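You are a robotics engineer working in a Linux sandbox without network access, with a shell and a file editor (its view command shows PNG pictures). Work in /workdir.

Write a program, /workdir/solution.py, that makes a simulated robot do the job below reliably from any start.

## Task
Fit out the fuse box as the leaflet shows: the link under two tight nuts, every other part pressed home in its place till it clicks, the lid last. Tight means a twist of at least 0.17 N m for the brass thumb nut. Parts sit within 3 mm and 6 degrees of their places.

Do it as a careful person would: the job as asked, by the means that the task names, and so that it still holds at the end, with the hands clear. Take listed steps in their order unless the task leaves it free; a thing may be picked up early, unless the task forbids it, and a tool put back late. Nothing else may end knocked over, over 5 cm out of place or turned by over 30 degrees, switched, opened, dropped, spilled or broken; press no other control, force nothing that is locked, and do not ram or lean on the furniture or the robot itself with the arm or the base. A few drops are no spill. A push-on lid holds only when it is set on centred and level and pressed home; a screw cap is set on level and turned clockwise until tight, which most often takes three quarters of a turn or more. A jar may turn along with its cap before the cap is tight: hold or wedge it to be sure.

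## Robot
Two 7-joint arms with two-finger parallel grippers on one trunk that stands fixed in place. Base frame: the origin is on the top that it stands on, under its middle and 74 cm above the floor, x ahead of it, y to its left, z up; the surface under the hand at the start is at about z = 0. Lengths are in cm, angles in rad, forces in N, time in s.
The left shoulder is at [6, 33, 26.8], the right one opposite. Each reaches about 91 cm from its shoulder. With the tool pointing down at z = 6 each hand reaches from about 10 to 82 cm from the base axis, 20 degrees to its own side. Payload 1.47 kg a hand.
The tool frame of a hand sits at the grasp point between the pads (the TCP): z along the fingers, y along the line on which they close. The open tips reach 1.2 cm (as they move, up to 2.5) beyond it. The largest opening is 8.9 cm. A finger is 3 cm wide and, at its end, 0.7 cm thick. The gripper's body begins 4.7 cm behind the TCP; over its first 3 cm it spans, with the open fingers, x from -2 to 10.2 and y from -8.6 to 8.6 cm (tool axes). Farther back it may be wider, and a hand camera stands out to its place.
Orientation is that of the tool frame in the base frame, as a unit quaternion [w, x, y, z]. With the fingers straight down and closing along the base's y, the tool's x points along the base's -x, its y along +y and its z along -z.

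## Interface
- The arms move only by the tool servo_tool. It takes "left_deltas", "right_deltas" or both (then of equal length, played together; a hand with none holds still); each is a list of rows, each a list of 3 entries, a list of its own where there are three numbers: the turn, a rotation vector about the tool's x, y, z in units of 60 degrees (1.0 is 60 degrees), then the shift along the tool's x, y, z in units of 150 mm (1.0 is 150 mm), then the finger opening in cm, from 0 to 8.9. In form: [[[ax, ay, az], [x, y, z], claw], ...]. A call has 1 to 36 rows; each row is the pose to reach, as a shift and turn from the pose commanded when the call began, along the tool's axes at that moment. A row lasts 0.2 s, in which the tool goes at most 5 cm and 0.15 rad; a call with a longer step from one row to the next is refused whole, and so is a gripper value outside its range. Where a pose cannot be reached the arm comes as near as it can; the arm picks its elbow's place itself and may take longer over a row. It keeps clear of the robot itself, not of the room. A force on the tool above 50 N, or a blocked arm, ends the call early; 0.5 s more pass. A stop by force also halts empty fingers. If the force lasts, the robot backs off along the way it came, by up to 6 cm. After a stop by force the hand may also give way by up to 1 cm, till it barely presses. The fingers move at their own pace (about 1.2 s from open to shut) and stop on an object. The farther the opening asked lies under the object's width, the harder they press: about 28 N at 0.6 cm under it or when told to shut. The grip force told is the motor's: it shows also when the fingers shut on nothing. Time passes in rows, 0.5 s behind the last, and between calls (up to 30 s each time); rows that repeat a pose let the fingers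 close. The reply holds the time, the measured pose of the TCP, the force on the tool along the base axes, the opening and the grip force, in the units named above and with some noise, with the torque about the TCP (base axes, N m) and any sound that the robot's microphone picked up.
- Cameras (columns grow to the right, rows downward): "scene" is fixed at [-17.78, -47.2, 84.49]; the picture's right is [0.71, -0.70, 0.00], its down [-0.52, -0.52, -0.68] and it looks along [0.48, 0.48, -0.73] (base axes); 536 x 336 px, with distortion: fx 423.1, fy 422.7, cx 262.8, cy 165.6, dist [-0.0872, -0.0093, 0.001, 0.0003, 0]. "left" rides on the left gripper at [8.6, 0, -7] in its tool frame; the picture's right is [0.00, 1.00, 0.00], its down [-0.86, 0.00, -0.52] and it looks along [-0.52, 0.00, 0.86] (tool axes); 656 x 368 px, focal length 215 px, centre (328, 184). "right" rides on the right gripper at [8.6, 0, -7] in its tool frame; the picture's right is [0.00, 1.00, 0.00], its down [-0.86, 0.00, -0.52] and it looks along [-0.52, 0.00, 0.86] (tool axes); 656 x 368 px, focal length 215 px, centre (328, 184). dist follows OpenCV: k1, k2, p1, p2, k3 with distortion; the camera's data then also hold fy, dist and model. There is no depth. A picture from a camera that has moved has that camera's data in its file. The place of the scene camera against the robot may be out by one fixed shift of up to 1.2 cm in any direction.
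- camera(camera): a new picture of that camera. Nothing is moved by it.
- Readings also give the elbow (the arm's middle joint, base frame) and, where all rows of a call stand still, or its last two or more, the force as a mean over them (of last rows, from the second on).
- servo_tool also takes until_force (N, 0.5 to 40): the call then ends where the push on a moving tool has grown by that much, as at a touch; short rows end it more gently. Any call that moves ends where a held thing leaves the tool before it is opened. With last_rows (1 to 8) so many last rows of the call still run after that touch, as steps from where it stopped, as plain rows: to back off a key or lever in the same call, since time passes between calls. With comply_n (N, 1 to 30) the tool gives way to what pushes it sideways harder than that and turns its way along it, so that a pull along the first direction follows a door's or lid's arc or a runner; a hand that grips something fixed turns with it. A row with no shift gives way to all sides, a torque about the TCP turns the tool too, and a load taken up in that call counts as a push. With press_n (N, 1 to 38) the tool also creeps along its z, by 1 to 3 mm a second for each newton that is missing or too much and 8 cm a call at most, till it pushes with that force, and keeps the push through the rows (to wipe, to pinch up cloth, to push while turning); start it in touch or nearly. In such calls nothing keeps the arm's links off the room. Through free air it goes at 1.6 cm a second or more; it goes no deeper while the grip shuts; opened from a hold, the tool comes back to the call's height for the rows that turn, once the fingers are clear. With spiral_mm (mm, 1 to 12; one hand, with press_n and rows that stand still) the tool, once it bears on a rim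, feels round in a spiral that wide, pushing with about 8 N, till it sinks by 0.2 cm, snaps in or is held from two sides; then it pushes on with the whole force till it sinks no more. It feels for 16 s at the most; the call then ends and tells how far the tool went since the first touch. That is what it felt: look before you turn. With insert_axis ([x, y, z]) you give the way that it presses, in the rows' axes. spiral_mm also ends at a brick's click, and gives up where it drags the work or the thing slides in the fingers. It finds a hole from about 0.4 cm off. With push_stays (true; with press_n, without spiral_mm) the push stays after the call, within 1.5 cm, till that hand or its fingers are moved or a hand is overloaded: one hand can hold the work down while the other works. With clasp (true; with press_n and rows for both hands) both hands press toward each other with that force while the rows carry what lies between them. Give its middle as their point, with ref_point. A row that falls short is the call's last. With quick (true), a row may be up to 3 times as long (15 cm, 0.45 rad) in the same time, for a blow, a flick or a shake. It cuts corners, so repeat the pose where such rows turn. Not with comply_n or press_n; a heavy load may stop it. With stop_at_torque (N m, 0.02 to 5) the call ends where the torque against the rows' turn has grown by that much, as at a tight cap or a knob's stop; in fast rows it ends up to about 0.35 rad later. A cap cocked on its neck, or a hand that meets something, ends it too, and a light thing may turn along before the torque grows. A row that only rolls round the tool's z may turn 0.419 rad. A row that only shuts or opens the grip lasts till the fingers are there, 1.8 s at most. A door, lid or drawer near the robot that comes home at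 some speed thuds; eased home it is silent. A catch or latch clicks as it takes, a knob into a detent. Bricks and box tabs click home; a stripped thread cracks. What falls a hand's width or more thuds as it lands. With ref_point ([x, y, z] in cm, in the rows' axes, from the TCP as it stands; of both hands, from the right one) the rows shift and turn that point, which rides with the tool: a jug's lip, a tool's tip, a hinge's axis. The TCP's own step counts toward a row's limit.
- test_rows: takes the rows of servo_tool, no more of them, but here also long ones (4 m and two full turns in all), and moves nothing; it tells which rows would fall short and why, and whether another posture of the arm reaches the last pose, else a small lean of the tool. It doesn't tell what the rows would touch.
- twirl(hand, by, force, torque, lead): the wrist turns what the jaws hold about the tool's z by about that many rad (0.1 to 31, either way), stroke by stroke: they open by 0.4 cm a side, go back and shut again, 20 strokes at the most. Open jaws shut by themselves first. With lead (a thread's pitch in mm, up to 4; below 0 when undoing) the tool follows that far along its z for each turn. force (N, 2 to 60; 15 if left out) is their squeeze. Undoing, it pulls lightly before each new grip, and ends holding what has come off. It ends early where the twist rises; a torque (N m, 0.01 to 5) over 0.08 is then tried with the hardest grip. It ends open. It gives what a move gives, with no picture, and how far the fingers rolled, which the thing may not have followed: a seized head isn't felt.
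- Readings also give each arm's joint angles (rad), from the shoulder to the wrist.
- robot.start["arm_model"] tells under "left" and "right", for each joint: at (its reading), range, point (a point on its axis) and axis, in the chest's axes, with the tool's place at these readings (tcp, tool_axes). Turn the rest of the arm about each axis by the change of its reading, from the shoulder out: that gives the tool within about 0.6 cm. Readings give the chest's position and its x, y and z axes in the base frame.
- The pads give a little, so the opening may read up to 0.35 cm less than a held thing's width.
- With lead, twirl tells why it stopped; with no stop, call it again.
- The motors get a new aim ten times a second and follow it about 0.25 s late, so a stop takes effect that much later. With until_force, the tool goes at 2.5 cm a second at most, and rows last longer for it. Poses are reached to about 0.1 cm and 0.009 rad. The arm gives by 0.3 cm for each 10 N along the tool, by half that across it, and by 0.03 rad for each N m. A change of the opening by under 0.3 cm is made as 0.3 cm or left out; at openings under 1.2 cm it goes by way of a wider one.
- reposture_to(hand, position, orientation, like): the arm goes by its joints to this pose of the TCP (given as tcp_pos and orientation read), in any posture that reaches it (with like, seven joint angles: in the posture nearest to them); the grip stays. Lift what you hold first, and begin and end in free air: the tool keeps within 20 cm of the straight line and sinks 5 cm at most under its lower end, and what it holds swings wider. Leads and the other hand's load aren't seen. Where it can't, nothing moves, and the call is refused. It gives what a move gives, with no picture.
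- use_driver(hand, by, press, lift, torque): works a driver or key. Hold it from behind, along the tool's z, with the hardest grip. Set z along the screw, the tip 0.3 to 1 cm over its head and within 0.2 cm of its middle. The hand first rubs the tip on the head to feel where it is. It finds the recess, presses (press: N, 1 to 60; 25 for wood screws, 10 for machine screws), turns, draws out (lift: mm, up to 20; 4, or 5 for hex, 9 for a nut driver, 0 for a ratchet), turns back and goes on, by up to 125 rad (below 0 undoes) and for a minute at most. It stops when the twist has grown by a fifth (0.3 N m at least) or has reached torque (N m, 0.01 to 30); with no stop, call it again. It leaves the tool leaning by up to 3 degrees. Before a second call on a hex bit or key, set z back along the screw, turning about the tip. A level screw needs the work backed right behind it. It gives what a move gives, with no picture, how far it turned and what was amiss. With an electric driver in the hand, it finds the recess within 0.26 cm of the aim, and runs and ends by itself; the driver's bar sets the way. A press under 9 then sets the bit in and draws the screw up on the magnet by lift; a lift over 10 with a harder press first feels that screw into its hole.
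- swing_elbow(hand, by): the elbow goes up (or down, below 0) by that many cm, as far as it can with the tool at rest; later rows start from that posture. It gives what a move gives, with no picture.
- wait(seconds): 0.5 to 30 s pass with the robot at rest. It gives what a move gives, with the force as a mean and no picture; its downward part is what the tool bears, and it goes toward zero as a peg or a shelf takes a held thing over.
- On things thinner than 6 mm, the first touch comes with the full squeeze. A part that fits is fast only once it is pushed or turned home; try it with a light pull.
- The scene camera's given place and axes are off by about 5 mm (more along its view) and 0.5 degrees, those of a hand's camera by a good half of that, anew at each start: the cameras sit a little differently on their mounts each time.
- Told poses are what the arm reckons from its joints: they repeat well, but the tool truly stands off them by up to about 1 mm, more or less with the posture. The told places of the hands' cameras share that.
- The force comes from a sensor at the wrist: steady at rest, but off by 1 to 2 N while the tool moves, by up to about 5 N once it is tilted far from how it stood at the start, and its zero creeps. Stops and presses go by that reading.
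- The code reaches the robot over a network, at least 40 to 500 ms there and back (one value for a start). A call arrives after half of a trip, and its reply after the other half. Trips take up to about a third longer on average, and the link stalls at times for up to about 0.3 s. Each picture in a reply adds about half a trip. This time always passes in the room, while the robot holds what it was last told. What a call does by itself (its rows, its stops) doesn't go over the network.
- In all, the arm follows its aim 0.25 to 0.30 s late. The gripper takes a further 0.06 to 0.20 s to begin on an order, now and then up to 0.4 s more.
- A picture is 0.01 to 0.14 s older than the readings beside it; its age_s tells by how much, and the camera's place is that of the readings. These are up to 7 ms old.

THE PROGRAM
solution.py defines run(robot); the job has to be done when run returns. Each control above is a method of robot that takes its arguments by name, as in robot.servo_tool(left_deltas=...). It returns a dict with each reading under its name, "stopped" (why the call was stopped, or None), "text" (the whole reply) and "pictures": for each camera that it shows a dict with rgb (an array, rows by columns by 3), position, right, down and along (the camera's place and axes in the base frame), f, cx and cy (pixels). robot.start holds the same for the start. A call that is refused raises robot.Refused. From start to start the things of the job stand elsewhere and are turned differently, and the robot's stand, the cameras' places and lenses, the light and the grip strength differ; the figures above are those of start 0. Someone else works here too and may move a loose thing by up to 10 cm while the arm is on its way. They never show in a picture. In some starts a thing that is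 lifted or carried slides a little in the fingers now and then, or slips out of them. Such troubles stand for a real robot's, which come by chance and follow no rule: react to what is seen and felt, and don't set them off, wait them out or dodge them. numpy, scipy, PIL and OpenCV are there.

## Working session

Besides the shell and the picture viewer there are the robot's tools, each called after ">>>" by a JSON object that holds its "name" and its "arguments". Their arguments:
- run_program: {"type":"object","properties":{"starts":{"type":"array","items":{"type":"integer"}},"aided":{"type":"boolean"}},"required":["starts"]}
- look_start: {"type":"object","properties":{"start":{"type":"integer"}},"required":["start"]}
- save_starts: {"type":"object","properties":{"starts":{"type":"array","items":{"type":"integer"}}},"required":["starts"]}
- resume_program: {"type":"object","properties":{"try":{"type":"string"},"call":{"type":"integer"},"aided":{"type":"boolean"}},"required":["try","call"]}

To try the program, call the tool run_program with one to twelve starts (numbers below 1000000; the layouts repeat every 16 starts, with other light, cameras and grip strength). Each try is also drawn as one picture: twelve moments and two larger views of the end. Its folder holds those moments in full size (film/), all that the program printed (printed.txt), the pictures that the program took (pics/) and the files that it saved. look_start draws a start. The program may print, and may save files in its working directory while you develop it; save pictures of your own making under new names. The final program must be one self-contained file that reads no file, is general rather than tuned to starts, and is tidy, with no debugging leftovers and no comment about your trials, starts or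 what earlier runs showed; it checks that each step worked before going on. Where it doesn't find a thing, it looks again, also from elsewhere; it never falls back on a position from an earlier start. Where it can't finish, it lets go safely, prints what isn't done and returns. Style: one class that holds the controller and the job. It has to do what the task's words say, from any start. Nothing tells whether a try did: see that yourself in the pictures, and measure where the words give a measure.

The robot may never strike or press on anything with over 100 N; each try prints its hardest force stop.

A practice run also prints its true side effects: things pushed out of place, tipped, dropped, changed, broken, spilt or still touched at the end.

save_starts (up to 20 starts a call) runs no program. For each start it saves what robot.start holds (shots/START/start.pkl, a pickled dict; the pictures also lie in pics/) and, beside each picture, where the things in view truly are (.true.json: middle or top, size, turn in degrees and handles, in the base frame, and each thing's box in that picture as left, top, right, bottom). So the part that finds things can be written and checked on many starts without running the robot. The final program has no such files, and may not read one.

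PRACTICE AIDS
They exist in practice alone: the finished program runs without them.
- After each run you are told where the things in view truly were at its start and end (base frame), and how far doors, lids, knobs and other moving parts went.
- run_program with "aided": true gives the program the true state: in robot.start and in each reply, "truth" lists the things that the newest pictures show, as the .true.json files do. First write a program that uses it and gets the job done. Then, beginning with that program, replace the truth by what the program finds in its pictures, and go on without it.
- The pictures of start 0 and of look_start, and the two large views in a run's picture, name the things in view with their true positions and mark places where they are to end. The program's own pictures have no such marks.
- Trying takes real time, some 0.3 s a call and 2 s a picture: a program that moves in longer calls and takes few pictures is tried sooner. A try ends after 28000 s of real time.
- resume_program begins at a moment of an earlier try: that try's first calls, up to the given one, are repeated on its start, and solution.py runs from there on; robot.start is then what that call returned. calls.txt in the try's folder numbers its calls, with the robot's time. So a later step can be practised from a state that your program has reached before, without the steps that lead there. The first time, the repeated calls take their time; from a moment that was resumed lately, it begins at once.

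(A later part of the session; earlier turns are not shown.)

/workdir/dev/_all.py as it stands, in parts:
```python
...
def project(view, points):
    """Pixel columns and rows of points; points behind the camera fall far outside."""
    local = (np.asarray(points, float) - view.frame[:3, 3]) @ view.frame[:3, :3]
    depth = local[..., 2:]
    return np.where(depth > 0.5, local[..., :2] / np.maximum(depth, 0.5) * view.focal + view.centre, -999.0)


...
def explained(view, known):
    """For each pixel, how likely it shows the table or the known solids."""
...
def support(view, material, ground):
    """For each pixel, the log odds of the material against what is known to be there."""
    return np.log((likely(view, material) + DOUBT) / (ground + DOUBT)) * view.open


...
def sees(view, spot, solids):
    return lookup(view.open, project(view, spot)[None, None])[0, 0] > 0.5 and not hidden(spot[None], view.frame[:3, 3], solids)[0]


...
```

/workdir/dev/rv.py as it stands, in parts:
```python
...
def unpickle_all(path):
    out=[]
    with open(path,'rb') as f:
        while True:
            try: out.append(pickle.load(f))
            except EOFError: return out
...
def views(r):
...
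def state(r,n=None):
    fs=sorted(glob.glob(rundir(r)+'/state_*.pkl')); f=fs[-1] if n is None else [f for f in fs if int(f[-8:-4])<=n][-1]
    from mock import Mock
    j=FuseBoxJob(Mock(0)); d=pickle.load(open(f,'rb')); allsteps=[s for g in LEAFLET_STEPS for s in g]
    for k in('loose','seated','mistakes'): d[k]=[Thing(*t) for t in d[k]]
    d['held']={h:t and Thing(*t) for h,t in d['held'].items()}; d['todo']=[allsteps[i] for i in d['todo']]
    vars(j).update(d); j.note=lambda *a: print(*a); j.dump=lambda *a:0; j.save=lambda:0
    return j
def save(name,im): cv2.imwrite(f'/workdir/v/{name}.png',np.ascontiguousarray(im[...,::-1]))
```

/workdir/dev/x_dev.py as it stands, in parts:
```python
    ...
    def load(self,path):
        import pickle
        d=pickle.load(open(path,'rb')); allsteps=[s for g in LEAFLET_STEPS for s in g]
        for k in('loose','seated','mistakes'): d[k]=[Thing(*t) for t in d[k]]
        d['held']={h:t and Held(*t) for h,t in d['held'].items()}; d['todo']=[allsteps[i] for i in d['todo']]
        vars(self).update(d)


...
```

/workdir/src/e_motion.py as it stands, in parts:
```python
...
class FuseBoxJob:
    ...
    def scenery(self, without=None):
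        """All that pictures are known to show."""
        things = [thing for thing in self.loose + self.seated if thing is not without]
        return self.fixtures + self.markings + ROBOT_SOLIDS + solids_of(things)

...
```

```bash
cd /workdir; grep -v "lower 6\|closed\| press \|lower 5" runs/025_start0/log.txt | cut -c1-190 | sed 's/reposture_to it found no way there; nothing moved//' | head -150
```

```text
[77 t200] review brown relay brown relay 0.31 0.29 [ 36.89 -38.31   1.38] [0. 1. 0.]
[77 t200] grasp brown relay right pass 1.09 3.95 [ 37.47 -39.04   2.6 ] [ 0.  0. -1.]
[88 t221] held brown relay 110.44 94.03 [0.33 0.9 ] [-0.04  0.02  0.11] [ 0.   -1.05  0.  ] ('err', [-0.03, 0.03, 0.1], 52)
[100 t248] held brown relay 55.70 46.54 [0.26 0.91] [ 0.03 -0.06  0.05] [ 0.   -3.33 -0.  ] ('err', [0.07, -0.04, 0.06], 1)
[103 t257] gate 0.43
[105 t262] pressed -0.08 True
[116 t283] review white relay white relay 0.24 0.28 [49.   -8.06  1.38] [0. 1. 0.]
[116 t283] grasp white relay right pass 1.42 3.95 [48.94 -8.99  2.6 ] [ 0. -0. -1.]
[128 t307] held white relay 69.78 59.80 [0.29 0.7 ] [ 0.03 -0.02  0.05] [-0.   0.1 -0. ] ('err', [0.03, -0.02, 0.05], 52)
[140 t334] held white relay 32.26 -6.63 [0.27 0.6 ] [ 0.11 -0.    0.32] [0.   2.04 0.  ] ('err', [0.04, -0.06, 0.06], 1)
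[143 t342] gate 0.40
[145 t347] pressed -0.11 True
[154 t364] REFUSED  left [20.247898766939574, -22.52761099960867, 9.717395413726598]
[156 t369] SETBACK the left hand didn't get to its place: None
[163 t380] review flasher flasher 0.18 0.15 [ 18.25 -20.49   1.42] [0.05 1.   0.  ]
[163 t380] grasp flasher left pass 4.40 4.04 [ 19.55 -21.8    2.99] [-0.29  0.29 -0.91]
[174 t403] held flasher 81.33 66.26 [0.31 0.88] [-0.24 -0.02  0.31] [ 0.04  1.8  -0.03] ('err', [-0.15, -0.03, 0.19], 62)
[188 t434] held flasher 31.07 -4.09 [0.23 0.7 ] [-0.05 -0.06  0.24] [-0.01 -0.14 -1.54] ('err', [0.04, -0.02, 0.08], 1)
[191 t443] gate -0.13
[192 t445] pressed -0.13 True
[204 t467] review black relay black relay 0.25 0.35 [ 53.7  -25.06   1.38] [0. 1. 0.]
[204 t467] grasp black relay right pass 1.13 3.95 [ 53.18 -25.84   2.6 ] [ 0. -0. -1.]
[215 t489] held black relay 103.17 50.60 [0.33 0.86] [-0.08  0.    0.32] [ 0.   2.4 -0. ] ('err', [-0.11, -0.05, 0.14], 55)
[227 t517] held black relay 25.78 21.84 [0.21 0.94] [-0.02 -0.06  0.11] [ 0.   -2.94  0.  ] ('err', [-0.02, -0.0, 0.04], 1)
[230 t525] gate 0.41
[232 t530] pressed -0.14 True
[244 t552] review purple relay purple relay 0.28 0.29 [51.01  4.79  1.38] [0. 1. 0.]
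[244 t552] grasp purple relay left pass 3.72 3.35 [51.17  3.89  2.86] [ 0.04 -0.2  -0.98]
[256 t578] held purple relay 118.68 85.34 [0.3  0.91] [-0.29  0.02  0.18] [-0.    2.41 -0.  ] ('err', [-0.09, 0.03, 0.14], 50)
[268 t605] held purple relay 70.01 61.87 [0.24 0.95] [-0.11 -0.03  0.09] [ 0.   -2.54 -0.  ] ('err', [-0.01, 0.03, 0.05], 1)
[271 t613] gate 0.51
[273 t618] pressed -0.10 True
[285 t640] review red fuse red fuse 0.36 0.34 [ 37.53 -31.26   0.43] [ 0.  1. -0.]
[285 t640] grasp red fuse right move 8.94 4.58 [ 38.76 -31.09   2.56] [ 0. -0. -1.]
[305 t689] review red fuse red fuse 0.29 0.27 [21.99  1.04  0.43] [-0.  1.  0.]
[305 t689] grasp red fuse left pass 1.66 4.04 [21.86  1.91  2.6 ] [ 0.  0. -1.]
[315 t712] held red fuse 74.22 61.15 [0.35 0.92] [ 0.05 -0.04  0.01] [ 0.    1.95 -0.  ] ('err', [0.01, -0.04, 0.03], 52)
[323 t733] REFUSED  left [28.318913261679175, 21.742530683021016, 17.341662093483674]
[327 t739] held red fuse 29.86 27.95 [0.3  0.98] [-0.09 -0.08  0.  ] [ 0.   -0.93 -0.  ] ('err', [-0.06, -0.01, 0.01], 1)
[330 t747] gate 0.35
[332 t752] pressed -0.12 True
[341 t769] review yellow fuse yellow fuse 0.29 0.34 [ 15.63 -12.34   0.43] [-0.  1.  0.]
[341 t769] grasp yellow fuse left pass 1.88 4.04 [ 16.47 -12.61   2.6 ] [-0. -0. -1.]
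[351 t791] held yellow fuse 67.93 21.74 [0.29 0.91] [0.1  0.02 0.25] [ 0.    7.07 -0.  ] ('err', [0.13, -0.03, -0.04], 56)
[359 t812] REFUSED  left [28.43742626661562, 19.340306808572088, 17.35436994747896]
[363 t818] held yellow fuse 33.39 27.35 [0.31 0.95] [-0.03 -0.02 -0.11] [ 0.    0.37 -0.  ] ('err', [-0.06, 0.08, 0.08], 1)
[366 t826] gate 0.37
[368 t831] pressed -0.13 True
[378 t851] review green fuse green fuse 0.38 0.39 [20.51 -5.79  0.43] [ 0.  1. -0.]
[378 t851] grasp green fuse right pass 1.58 4.04 [21.39 -5.86  2.6 ] [ 0.  0. -1.]
[388 t871] held green fuse 75.86 66.27 [0.37 0.96] [0.05 0.04 0.01] [-0.    1.65  0.  ] ('err', [0.05, 0.04, -0.0], 52)
[400 t898] held green fuse 22.73 17.54 [0.23 0.84] [-0.06  0.07 -0.05] [-0.   -0.56  0.  ] ('err', [-0.0, -0.01, 0.04], 1)
[403 t905] gate 0.36
[405 t910] pressed -0.11 True
[415 t934] review blue fuse blue fuse 0.30 0.29 [ 49.72 -15.7    0.43] [ 0.  1. -0.]
[415 t934] grasp blue fuse right pass 2.50 4.04 [ 49.71 -14.82   2.6 ] [-0. -0. -1.]
[420 t944] STOPPED servo_tool stopped in row 5 (right hand): the held thing left the tool; the commanded pose is now the measured one
[420 t946] SETBACK the blue fuse has left the right hand
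[434 t975] review blue fuse blue fuse 0.39 0.38 [ 49.4  -12.96   0.43] [ 0.  1. -0.]
[434 t975] grasp blue fuse left pass 3.77 3.44 [ 49.15 -13.8    2.6 ] [ 0. -0. -1.]
[446 t1002] held blue fuse 77.31 66.17 [0.35 0.95] [-0.07  0.    0.  ] [-0.    1.72  0.  ] ('err', [0.08, 0.05, -0.04], 52)
[457 t1028] held blue fuse 28.07 27.61 [0.28 0.96] [-0.06 -0.02 -0.03] [-0.    0.32  0.  ] ('err', [-0.02, 0.08, 0.05], 1)
[460 t1036] gate 0.37
[462 t1041] pressed -0.12 True
[471 t1060] review orange fuse orange fuse 0.38 0.34 [17.82  6.43  0.43] [ 0.  1. -0.]
[471 t1060] grasp orange fuse left pass 1.57 4.04 [17.21  5.79  2.6 ] [ 0. -0. -1.]
[482 t1085] held orange fuse 72.00 25.36 [0.31 0.9 ] [-0.03  0.02  0.24] [-0.    5.08  0.  ] ('err', [0.09, -0.02, 0.04], 54)
[489 t1100] STOPPED reposture_to stopped (right hand): the held thing left the tool; the commanded pose is now the measured one
[489 t1104] SETBACK the orange fuse has left the right hand
[502 t1142] review orange fuse orange fuse 0.31 0.25 [ 19.82 -42.11   0.43] [0. 1. 0.]
[502 t1142] grasp orange fuse right move 8.81 4.04 [ 20.2  -42.65   2.99] [-0.23  0.33 -0.91]
[521 t1186] review orange fuse orange fuse 0.26 0.20 [20.01  1.04  0.43] [-0.  1. -0.]
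[521 t1186] grasp orange fuse left pass 1.66 4.04 [19.49  1.75  2.6 ] [ 0.  0. -1.]
[532 t1214] held orange fuse 74.25 49.15 [0.33 0.9 ] [0.14 0.   0.02] [-0.   2.2  0. ] ('err', [0.11, -0.01, -0.01], 52)
[539 t1229] STOPPED reposture_to stopped (right hand): the held thing left the tool; the commanded pose is now the measured one
[539 t1231] SETBACK the orange fuse has left the right hand
[551 t1266] review orange fuse orange fuse 0.27 0.21 [19.53  5.14  0.43] [-0.  1. -0.]
[551 t1266] grasp orange fuse left pass 1.59 4.04 [18.92  5.77  2.6 ] [ 0.  0. -1.]
[562 t1293] held orange fuse 73.34 22.74 [0.32 0.93] [0.21 0.   0.26] [-0.    4.09  0.  ] ('err', [0.04, -0.02, 0.07], 54)
[573 t1319] held orange fuse 30.26 28.54 [0.26 0.9 ] [-0.05 -0.02 -0.  ] [-0.   -0.55 -0.  ] ('err', [0.05, 0.08, -0.0], 1)
[576 t1326] gate 2.51
[580 t1334] lower 3 2.53 [-0.4 -0.3  0.9] None stopped in row 3 
[581 t1352] spiral 2.50 None
[582 t1354] SETBACK the orange fuse doesn't go into its place
[590 t1369] held orange fuse 28.17 25.06 [0.28 0.89] [-0.06 -0.04  0.02] [ 0.   -0.47 -0.  ] ('err', [-0.08, -0.03, 0.07], 1)
[593 t1376] gate 2.45
[597 t1384] lower 3 2.45 [-0.4 -0.2  0.4] None stopped in row 2 
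[598 t1402] spiral 2.40 None
[599 t1404] SETBACK the orange fuse doesn't go into its place
[600 t1406] FAILED orange fuse
[607 t1420] held orange fuse 28.23 26.95 [0.29 0.91] [ 0.03  0.02 -0.05] [-0.    0.17  0.  ] ('err', [-0.06, 0.0, 0.06], 1)
[610 t1428] gate -0.75
[612 t1433] pressed -0.78 False
[619 t1446] STOPPED servo_tool stopped in row 3 (right hand): the force on the tool passed its limit at 50 N (the readings are from after the stop); the commanded pose is now the measured on
[619 t1447] pushed -0.69 False
[620 t1449] SETBACK the puller didn't click home
[656 t1546] review puller puller 0.05 0.05 [43.17 37.18  5.83] [ 0.01  0.06 -1.  ]
[656 t1546] SETBACK the puller isn't where it was seen
[681 t1607] REFUSED  right [20.04067741822796, 22.041368197476483, 22.402267047552545]
[681 t1607] REFUSED  right [19.97785015857789, 22.041368197476483, 25.401609097977083]
[681 t1607] REFUSED  right [19.894080479044465, 22.041368197476483, 29.400731831876463]
[681 t1607] REFUSED  right [11.987460565143767, 13.98815134439229, 22.402267047552545]
[681 t1607] REFUSED  right [11.987460565143767, 14.05097860404236, 25.401609097977083]
[681 t1607] REFUSED  right [11.987460565143767, 14.134748283575787, 29.400731831876463]
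[681 t1607] SETBACK no puller is to be seen
[689 t1636] REFUSED  right [11.987460565143767, -15.530764589146672, 16.996309031911405]
[703 t1670] SETBACK no puller is to be seen
[703 t1670] FAILED puller
[711 t1696] review green fuse green fuse 0.37 0.35 [44.88  1.59  0.95] [-0.3   0.95  0.08]
[711 t1696] grasp green fuse left move 9.45 3.44 [45.98  2.69  3.29] [-0.28  0.09 -0.96]
[728 t1730] review green fuse green fuse 0.40 0.35 [20.03  1.    0.43] [-0.  1. -0.]
[728 t1730] grasp green fuse left pass 1.66 4.04 [19.77  0.16  2.6 ] [-0.  0. -1.]
[739 t1755] held green fuse 78.00 69.44 [0.36 0.92] [-0.05  0.    0.02] [-0.    1.55  0.  ] ('err', [0.04, -0.02, 0.04], 52)
[750 t1780] held green fuse 34.34 34.69 [0.35 0.94] [-0.01 -0.02 -0.08] [-0.   -0.33 -0.  ] ('err', [0.04, 0.0, 0.0], 1)
[753 t1788] gate 0.40
[755 t1793] pressed -0.06 True
[766 t1816] review orange fuse orange fuse 0.37 0.41 [36.62  2.17  4.52] [-0.02  1.    0.03]
[766 t1816] SETBACK the left hand can't grip the orange fuse
[766 t1816] SETBACK the orange fuse lies where it can't be gripped
[780 t1857] review orange fuse orange fuse 0.32 0.34 [35.25 -0.2   4.08] [ 0.01 -0.02 -1.  ]
[780 t1857] grasp orange fuse right set 0.55 2.06 [35.23 -0.29  7.35] [ 0.01  0.02 -1.  ]
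[791 t1882] held orange fuse 36.53 33.52 [0.32 0.94] [-0.09 -0.    0.05] [ 0.    0.51 -0.  ] ('err', [-0.06, 0.11, 0.06], 1)
[794 t1890] gate 0.35
[796 t1894] pressed -0.11 True
[806 t1917] review yellow fuse yellow fuse 0.38 0.35 [13.54 -3.36  0.43] [-0.  1.  0.]
[806 t1917] grasp yellow fuse right pass 3.23 4.04 [12.85 -3.91  2.6 ] [-0.  0. -1.]
[817 t1942] held yellow fuse 70.39 62.18 [0.31 0.9 ] [ 0.09 -0.   -0.02] [-0.    2.39  0.  ] ('err', [0.16, -0.01, -0.04], 52)
[829 t1967] held yellow fuse 24.93 24.07 [0.23 0.82] [-0.09  0.04 -0.04] [ 0.   -2.09  0.  ] ('err', [-0.08, -0.01, 0.12], 1)
[832 t1975] gate 0.32
[834 t1980] pressed -0.18 True
[843 t2000] SETBACK there is no clear way for the right arm
[848 t2009] SETBACK there is no clear way for the right arm
[853 t2017] SETBACK there is no clear way for the right arm
[860 t2030] review red fuse red fuse 0.38 0.32 [ 62.87 -24.56   0.43] [-0.  1. -0.]
[860 t2030] grasp red fuse right move 8.99 4.04 [ 63.29 -24.1    2.85] [ 0.14  0.15 -0.98]
[880 t2077] review red fuse red fuse 0.41 0.38 [19.93  0.94  0.43] [ 0.  1. -0.]
[880 t2077] grasp red fuse left pass 1.66 4.04 [19.34  0.29  2.6 ] [ 0. -0. -1.]
[891 t2102] held red fuse 77.26 68.47 [0.35 0.9 ] [-0.05  0.02  0.02] [-0.    1.85  0.  ] ('err', [0.08, -0.03, -0.03], 52)
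[899 t2124] REFUSED  left [23.57072361504029, 12.116514271887658, 17.388411252328275]
[899 t2124] REFUSED  left [22.741755948269436, 13.300402792840117, 20.017331292459865]
[905 t2136] held red fuse 34.70 31.99 [0.33 0.89] [-0.02 -0.02 -0.09] [ 0.  -0.3  0. ] ('err', [0.01, 2.43, -3.13], 1)
[908 t2144] gate 0.35
[910 t2149] pressed -0.08 True
[921 t2169] review blue fuse blue fuse 0.38 0.33 [ 39.   -17.9    0.43] [-0.  1. -0.]
[921 t2169] grasp blue fuse right move 9.26 3.44 [ 38.91 -17.98   2.6 ] [ 0. -0. -1.]
[930 t2192] STOPPED servo_tool stopped in row 3 (right hand): the held thing left the tool; the commanded pose is now the measured one
[930 t2193] SETBACK the blue fuse has left the right hand
[946 t2233] review blue fuse blue fuse 0.31 0.32 [21.19  1.83  0.43] [-0.  1.  0.]
[946 t2233] grasp blue fuse left pass 1.64 4.04 [21.88  2.38  2.6 ] [ 0. -0. -1.]
[956 t2255] held blue fuse 71.27 67.34 [0.35 0.92] [-0.02  0.04  0.02] [ 0.    1.16 -0.  ] ('err', [0.03, 0.05, -0.0], 52)
```

View /workdir/runs/025_start0/film.png

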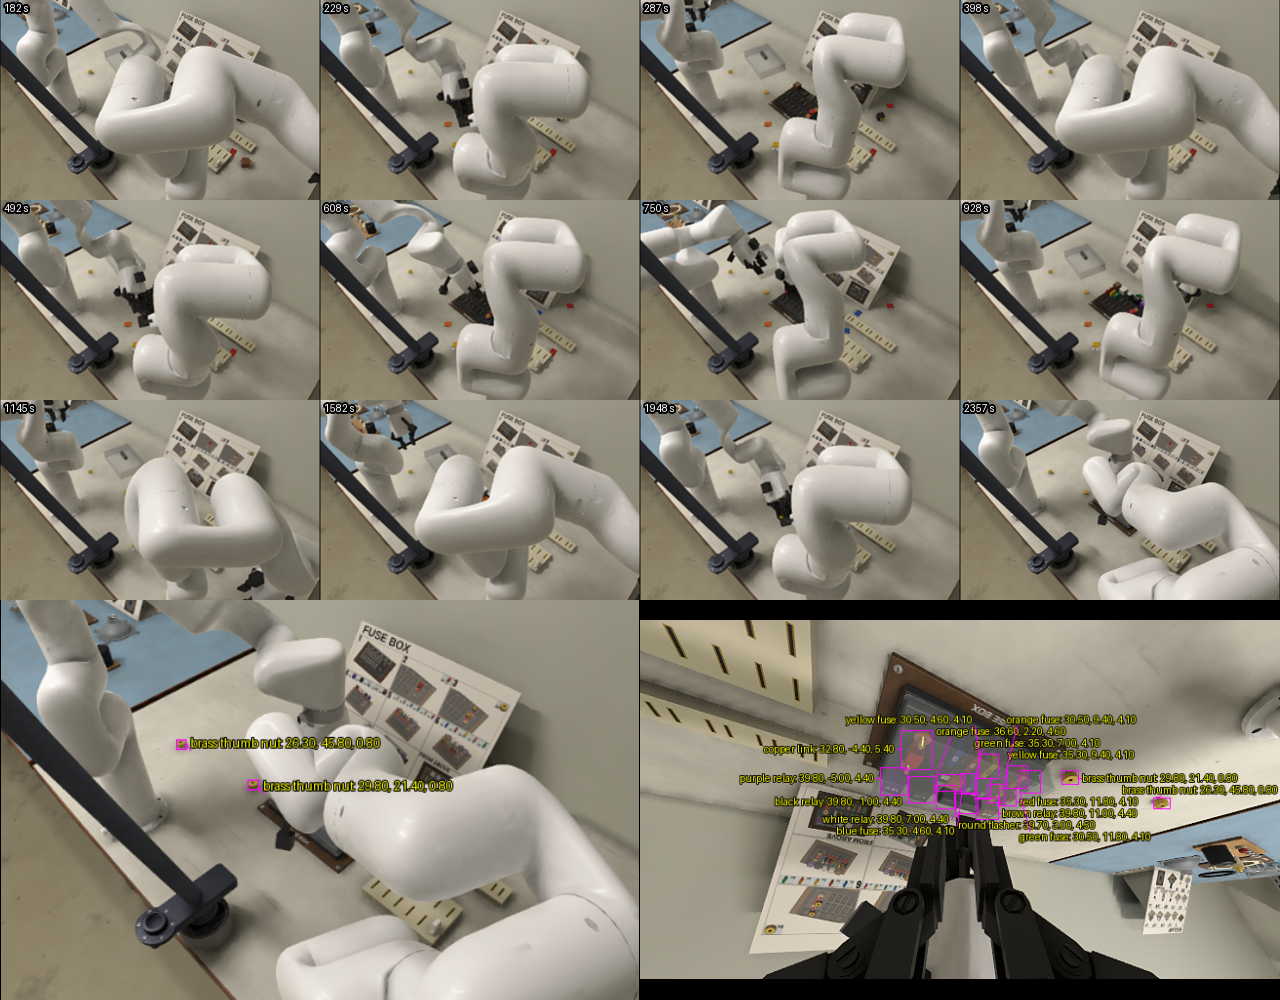

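```bash
cd /workdir && tail -32 runs/025_start0/log.txt | cut -c1-190; ./py - <<'E'
from rv import *
C=unpickle_all('runs/025_start0/calls.pkl')
for n,name,k,r,aim,bias in C:
    if any(a<=n<=b for a,b in((417,421),(484,490),(534,540),(923,931),(154,157),(616,620))) and name!='camera':
        h=k.get('hand') or [x for x in k if x.endswith('_deltas')][0][:-7]
        print(n,name[:5],h,{a:b for a,b in k.items() if a in('until_force','press_n')},len(k.get(h+'_deltas',[])),'t',r['time'],r[h+'_tcp_pos'],r[h+'_wrist_force'],'w',r['left_gripper_width'],r['right_gripper_width'],r[h+'_gripper_force'],r.get('heard'),str(r['stopped'])[:70])
E
```

```text
[910 t2149] press 1 {'comply_n': 1} [30.55  2.11  7.25] [2.9 2.3 0.8] None
[910 t2149] pressed -0.08 True
[921 t2169] review blue fuse blue fuse 0.38 0.33 [ 39.   -17.9    0.43] [-0.  1. -0.]
[921 t2169] grasp blue fuse right move 9.26 3.44 [ 38.91 -17.98   2.6 ] [ 0. -0. -1.]
[925 t2178] closed 2.88 [0.7 0.4 0.3] 27.80
[930 t2192] STOPPED servo_tool stopped in row 3 (right hand): the held thing left the tool; the commanded pose is now the measured one
[930 t2193] SETBACK the blue fuse has left the right hand
[946 t2233] review blue fuse blue fuse 0.31 0.32 [21.19  1.83  0.43] [-0.  1.  0.]
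[946 t2233] grasp blue fuse left pass 1.64 4.04 [21.88  2.38  2.6 ] [ 0. -0. -1.]
[949 t2242] closed 2.88 [-0.1  0.   0.5] 28.00
[956 t2255] held blue fuse 71.27 67.34 [0.35 0.92] [-0.02  0.04  0.02] [ 0.    1.16 -0.  ] ('err', [0.03, 0.05, -0.0], 52)
[959 t2264] closed 0.92 [1.  0.3 0.3] 27.20
[964 t2278] REFUSED reposture_to it found no way there; nothing moved left [23.603311731547404, 9.761645496356174, 17.37775156644392]
[968 t2285] held blue fuse 32.41 33.97 [0.26 0.9 ] [-0.05 -0.01 -0.05] [-0.   -1.09  0.  ] ('err', [-2.31, -4.2, -1.77], 0)
[969 t2288] lower 6 1.85 [ 0.3 -0.2  0. ] None None
[970 t2290] lower 5 0.81 [ 0.5 -0.4  0.3] None stopped in row 6 
[971 t2293] press 14 {} [30.44 -0.25  7.7 ] [-0.8 -2.9 13.2] None
[971 t2293] gate 0.36
[972 t2295] press 28 {} [30.48 -0.27  7.23] [-0.1 -2.  28.7] snap
[973 t2298] press 1 {'comply_n': 1} [30.46 -0.37  7.25] [1.8 0.8 1.9] None
[973 t2298] pressed -0.09 True
[982 t2316] review lid lid 0.21 0.22 [43.2  38.73  3.3 ] [-0.  0. -1.]
[982 t2316] grasp lid left set 0.10 3.84 [43.2  38.73  7.65] [-0.  0. -1.]
[986 t2325] closed 1.59 [0.3 0.4 0.4] 28.20
[994 t2339] held lid 205.03 170.13 [0.15 0.73] [0.3  0.03 0.  ] [ 0.   -0.15  0.  ] ('err', [-0.52, 1.61, -6.2], 90)
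[995 t2344] lower 6 1.81 [ 0.3  0.1 -1.1] None None
[996 t2346] lower 5 0.99 [ 0.2 -0.2 -1.1] None stopped in row 7 
[997 t2348] press 14 {} [34.96  3.07 10.06] [-4.9  0.5 12.8] None
[997 t2348] gate -0.08
[998 t2351] press 28 {} [34.88  3.07  9.95] [-0.9  1.8 25.8] snap
[999 t2353] press 1 {'comply_n': 1} [34.88  3.08  9.95] [ 3.  -1.5 -0.1] None
[999 t2353] pressed -0.19 True
154 servo left {} 1 t 363.5 [19.29, -19.54, 11.0] [0.2, 0.1, -0.1] w 4.0 4.0 0.0 None None
155 repos left {} 0 t 367.4 [20.66, -22.98, 12.68] [0.1, 0.0, 0.2] w 4.0 4.0 0.0 None None
156 servo left {} 2 t 368.8 [20.47, -22.72, 11.1] [0.0, -0.1, 0.0] w 4.0 4.0 0.0 None None
157 servo left {} 2 t 370.8 [20.49, -22.73, 11.11] [0.0, -0.1, 0.1] w 4.0 4.0 0.0 None None
417 servo right {'until_force': 12} 2 t 938.9 [49.69, -14.74, 5.77] [-0.1, -0.1, -0.2] w 1.59 4.08 0.0 None None
418 servo right {'until_force': 7} 7 t 941.4 [49.74, -14.7, 2.55] [-0.1, -0.2, 0.0] w 1.59 4.08 0.1 None None
419 servo right {} 2 t 943.5 [49.74, -14.71, 2.57] [-0.1, 0.0, 0.2] w 1.59 2.88 27.6 None None
420 servo right {} 5 t 945.6 [49.76, -14.72, 9.59] [-0.2, -0.2, 0.2] w 1.59 1.59 0.2 None stopped in row 5 (right hand): the held thing left the tool; the comma
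421 repos right {} 0 t 949.0 [49.16, -21.68, 18.0] [-0.1, -0.2, -0.2] w 1.59 1.59 0.1 None None
484 servo right {'until_force': 6} 5 t 1090.6 [21.36, -1.39, 10.58] [-0.1, -0.5, 0.1] w 2.88 2.2 0.1 None None
485 servo right {} 2 t 1092.7 [21.38, -1.39, 10.61] [0.3, 0.1, 0.7] w 2.88 0.92 27.5 None None
486 servo left {} 2 t 1094.3 [20.84, 3.29, 9.73] [0.7, 0.2, 0.2] w 4.08 0.92 0.0 None None
487 servo left {} 4 t 1096.2 [22.94, 7.61, 13.43] [1.0, 0.0, 0.1] w 4.08 0.92 0.0 None None
488 repos left {} 0 t 1099.6 [23.98, 60.0, 27.99] [0.0, -0.1, 0.3] w 4.08 0.92 0.1 None None
489 repos right {} 0 t 1104.3 [34.98, 2.13, 17.05] [-0.2, -0.6, 0.1] w 4.08 0.0 22.4 None stopped (right hand): the held thing left the tool; the commanded pose
490 repos right {} 0 t 1109.4 [34.36, -4.88, 17.9] [-0.6, -0.6, 0.1] w 4.08 0.0 22.3 None None
534 servo right {'until_force': 6} 6 t 1219.8 [21.5, -1.09, 10.78] [-0.1, -0.4, 0.3] w 2.88 2.2 0.2 None None
535 servo right {} 2 t 1222.0 [21.48, -1.09, 10.77] [0.0, 0.3, 0.5] w 2.88 0.92 28.0 None None
536 servo left {} 2 t 1223.8 [20.83, 3.27, 9.67] [0.5, 0.2, 0.3] w 4.08 0.92 0.1 None None
537 servo left {} 4 t 1225.7 [22.95, 7.55, 13.33] [0.8, 0.0, -0.1] w 4.08 0.92 0.0 None None
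538 repos left {} 0 t 1228.9 [23.99, 59.96, 28.01] [-0.1, 0.0, 0.2] w 4.08 0.92 0.1 None None
539 repos right {} 0 t 1231.3 [21.59, -0.42, 11.46] [-0.6, -0.5, -0.2] w 4.08 0.0 23.0 None stopped (right hand): the held thing left the tool; the commanded pose
540 repos right {} 0 t 1238.6 [20.9, -7.41, 17.96] [-0.2, -0.2, 0.2] w 4.08 0.0 22.6 None None
616 servo right {} 1 t 1439.5 [35.31, -0.24, 10.45] [-0.1, 0.0, 0.2] w 4.08 0.0 21.9 None None
617 servo right {'until_force': 5} 8 t 1442.1 [35.37, -0.18, 8.91] [-0.5, -0.1, 0.4] w 4.08 0.0 21.9 None None
618 servo right {'press_n': 36} 12 t 1445.6 [35.49, -0.06, 8.18] [-0.7, -0.7, 35.2] w 4.08 0.0 22.1 None None
619 servo right {'press_n': 1} 6 t 1447.2 [35.2, -0.43, 8.23] [-0.1, 0.3, 0.6] w 4.08 0.0 22.1 None stopped in row 3 (right hand): the force on the tool passed its limit 
620 servo right {} 2 t 1448.8 [35.25, -0.43, 13.23] [-0.1, 0.2, -0.1] w 4.08 0.0 22.8 None None
923 servo right {'until_force': 12} 2 t 2173.8 [38.92, -17.98, 5.85] [0.5, 0.3, 0.1] w 4.08 3.4 0.1 None None
924 servo right {'until_force': 7} 7 t 2176.5 [38.92, -17.99, 2.64] [0.4, 0.3, 0.1] w 4.08 3.4 0.1 None None
925 servo right {} 2 t 2178.5 [38.93, -17.98, 2.67] [0.7, 0.4, 0.3] w 4.08 2.88 27.8 None None
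926 servo right {} 5 t 2180.7 [38.83, -17.94, 9.64] [0.6, 0.2, -0.4] w 4.08 2.88 28.0 None None
927 servo right {} 2 t 2182.7 [38.89, -17.91, 12.67] [0.6, 0.6, -0.2] w 4.08 2.88 28.0 None None
928 repos right {} 0 t 2190.2 [19.9, 0.91, 12.68] [0.8, 0.3, -0.2] w 4.08 2.88 28.0 None None
929 servo right {} 2 t 2191.6 [19.85, 0.91, 9.65] [0.5, 0.2, -0.4] w 4.08 2.88 27.6 None None
930 servo right {} 3 t 2193.2 [19.88, 0.91, 3.93] [0.4, 0.3, -0.3] w 4.08 1.59 0.0 None stopped in row 3 (right hand): the held thing left the tool; the comma
931 servo right {} 2 t 2194.7 [19.88, 0.91, 3.96] [0.5, 0.5, -0.3] w 4.08 1.59 0.0 None None
```

```bash
cd /workdir
./py - <<'E'
from rv import *
import json
for s in range(16):
    ts={}
    for f in glob.glob(f'shots/{s}/pics/*.true.json')+glob.glob(f'shots/{s}/*.true.json'):
        d=json.load(open(f)); d=d if isinstance(d,list) else d.get('things',d)
        for t in d:
            if 'pull' in t['name'] or 'rack' in t['name'] or 'box' in t['name'] or 'strip' in t['name'] or 'hold' in t['name']: ts[t['name']]=(t.get('centre'),t.get('yaw'),t.get('tilt'))
    print(s,ts)
V=views('025'); j=state('025',700)
p=np.array([28.4,-31,2.5]); ims=[]
for v in V:
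    if 600<v.n<705 and sees(v,p,[]):
        c=project(v,p); 
        if 30<c[0]<626 and 30<c[1]<338:
            x,y=c.astype(int); im=v.rgb[y-30:y+30,x-30:x+30]
            g=explained(v,j.scenery()); s=support(v,'white',g)[y-30:y+30,x-30:x+30]
            ims.append(np.vstack([cv2.resize(im,None,fx=3,fy=3),cv2.resize(np.repeat(np.clip(128+s*50,0,255).astype(np.uint8)[...,None],3,2),None,fx=3,fy=3)]))
print(len(ims)); save('a',np.hstack(ims[:8]))
E
```

```text
0 {}
1 {}
2 {}
3 {}
4 {}
5 {}
6 {}
7 {}
8 {'fuse puller': ([23.4, -31.0, 2.7], -90.0, 0)}
9 {}
10 {}
11 {}
12 {}
13 {}
14 {}
15 {}Traceback (most recent call last):
  File "<stdin>", line 10, in <module>
  File "/workdir/dev/rv.py", line 24, in state
    d['held']={h:t and Thing(*t) for h,t in d['held'].items()}; d['todo']=[allsteps[i] for i in d['todo']]
                       ~~~~~^^^^
TypeError: Thing.__init__() takes from 3 to 4 positional arguments but 5 were given
```

View /workdir/v/a.png

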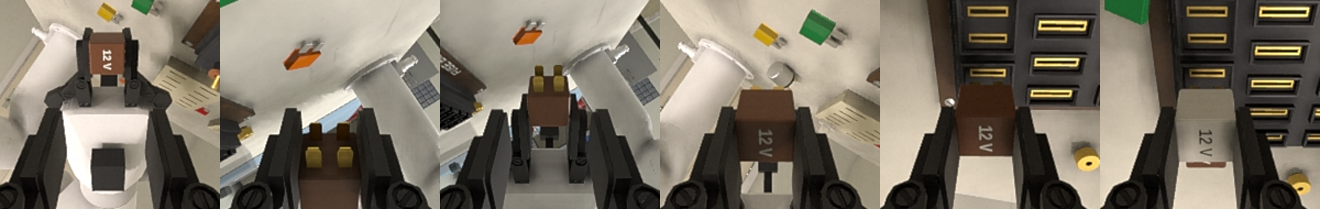

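```bash
cd /workdir && sed -i "s/d\['held'\]={h:t and Thing(\*t)/d['held']={h:t and Held(*t)/" dev/rv.py && ./py - <<'E'
from rv import *
V=views('025'); j=state('025',705)
for v in V:
    t=[t for t in v.truth if 'pull' in t['name']]
    if t: print(v.n,t[0]); break
p=np.array([28.4,-31,2.5]); ims=[]
for v in V:
    if 600<v.n<705 and sees(v,p,[]):
        c=project(v,p); 
        if 30<c[0]<626 and 30<c[1]<338:
            x,y=c.astype(int); im=v.rgb[y-30:y+30,x-30:x+30]
            g=explained(v,j.scenery()); s=support(v,'white',g)[y-30:y+30,x-30:x+30]
            ims.append(np.vstack([cv2.resize(im,None,fx=3,fy=3),cv2.resize(np.repeat(np.clip(128+s*50,0,255).astype(np.uint8)[...,None],3,2),None,fx=3,fy=3)]))
print(len(ims)); save('a',np.hstack(ims[:8]))
E
```

```text
74 {'name': 'fuse puller', 'centre': [28.4, -31.0, 2.7], 'size': [0.9, 2.9, 4.1], 'yaw': -90.0, 'tilt': 0, 'foot_top_z': [0.6, 4.7]}
10
```

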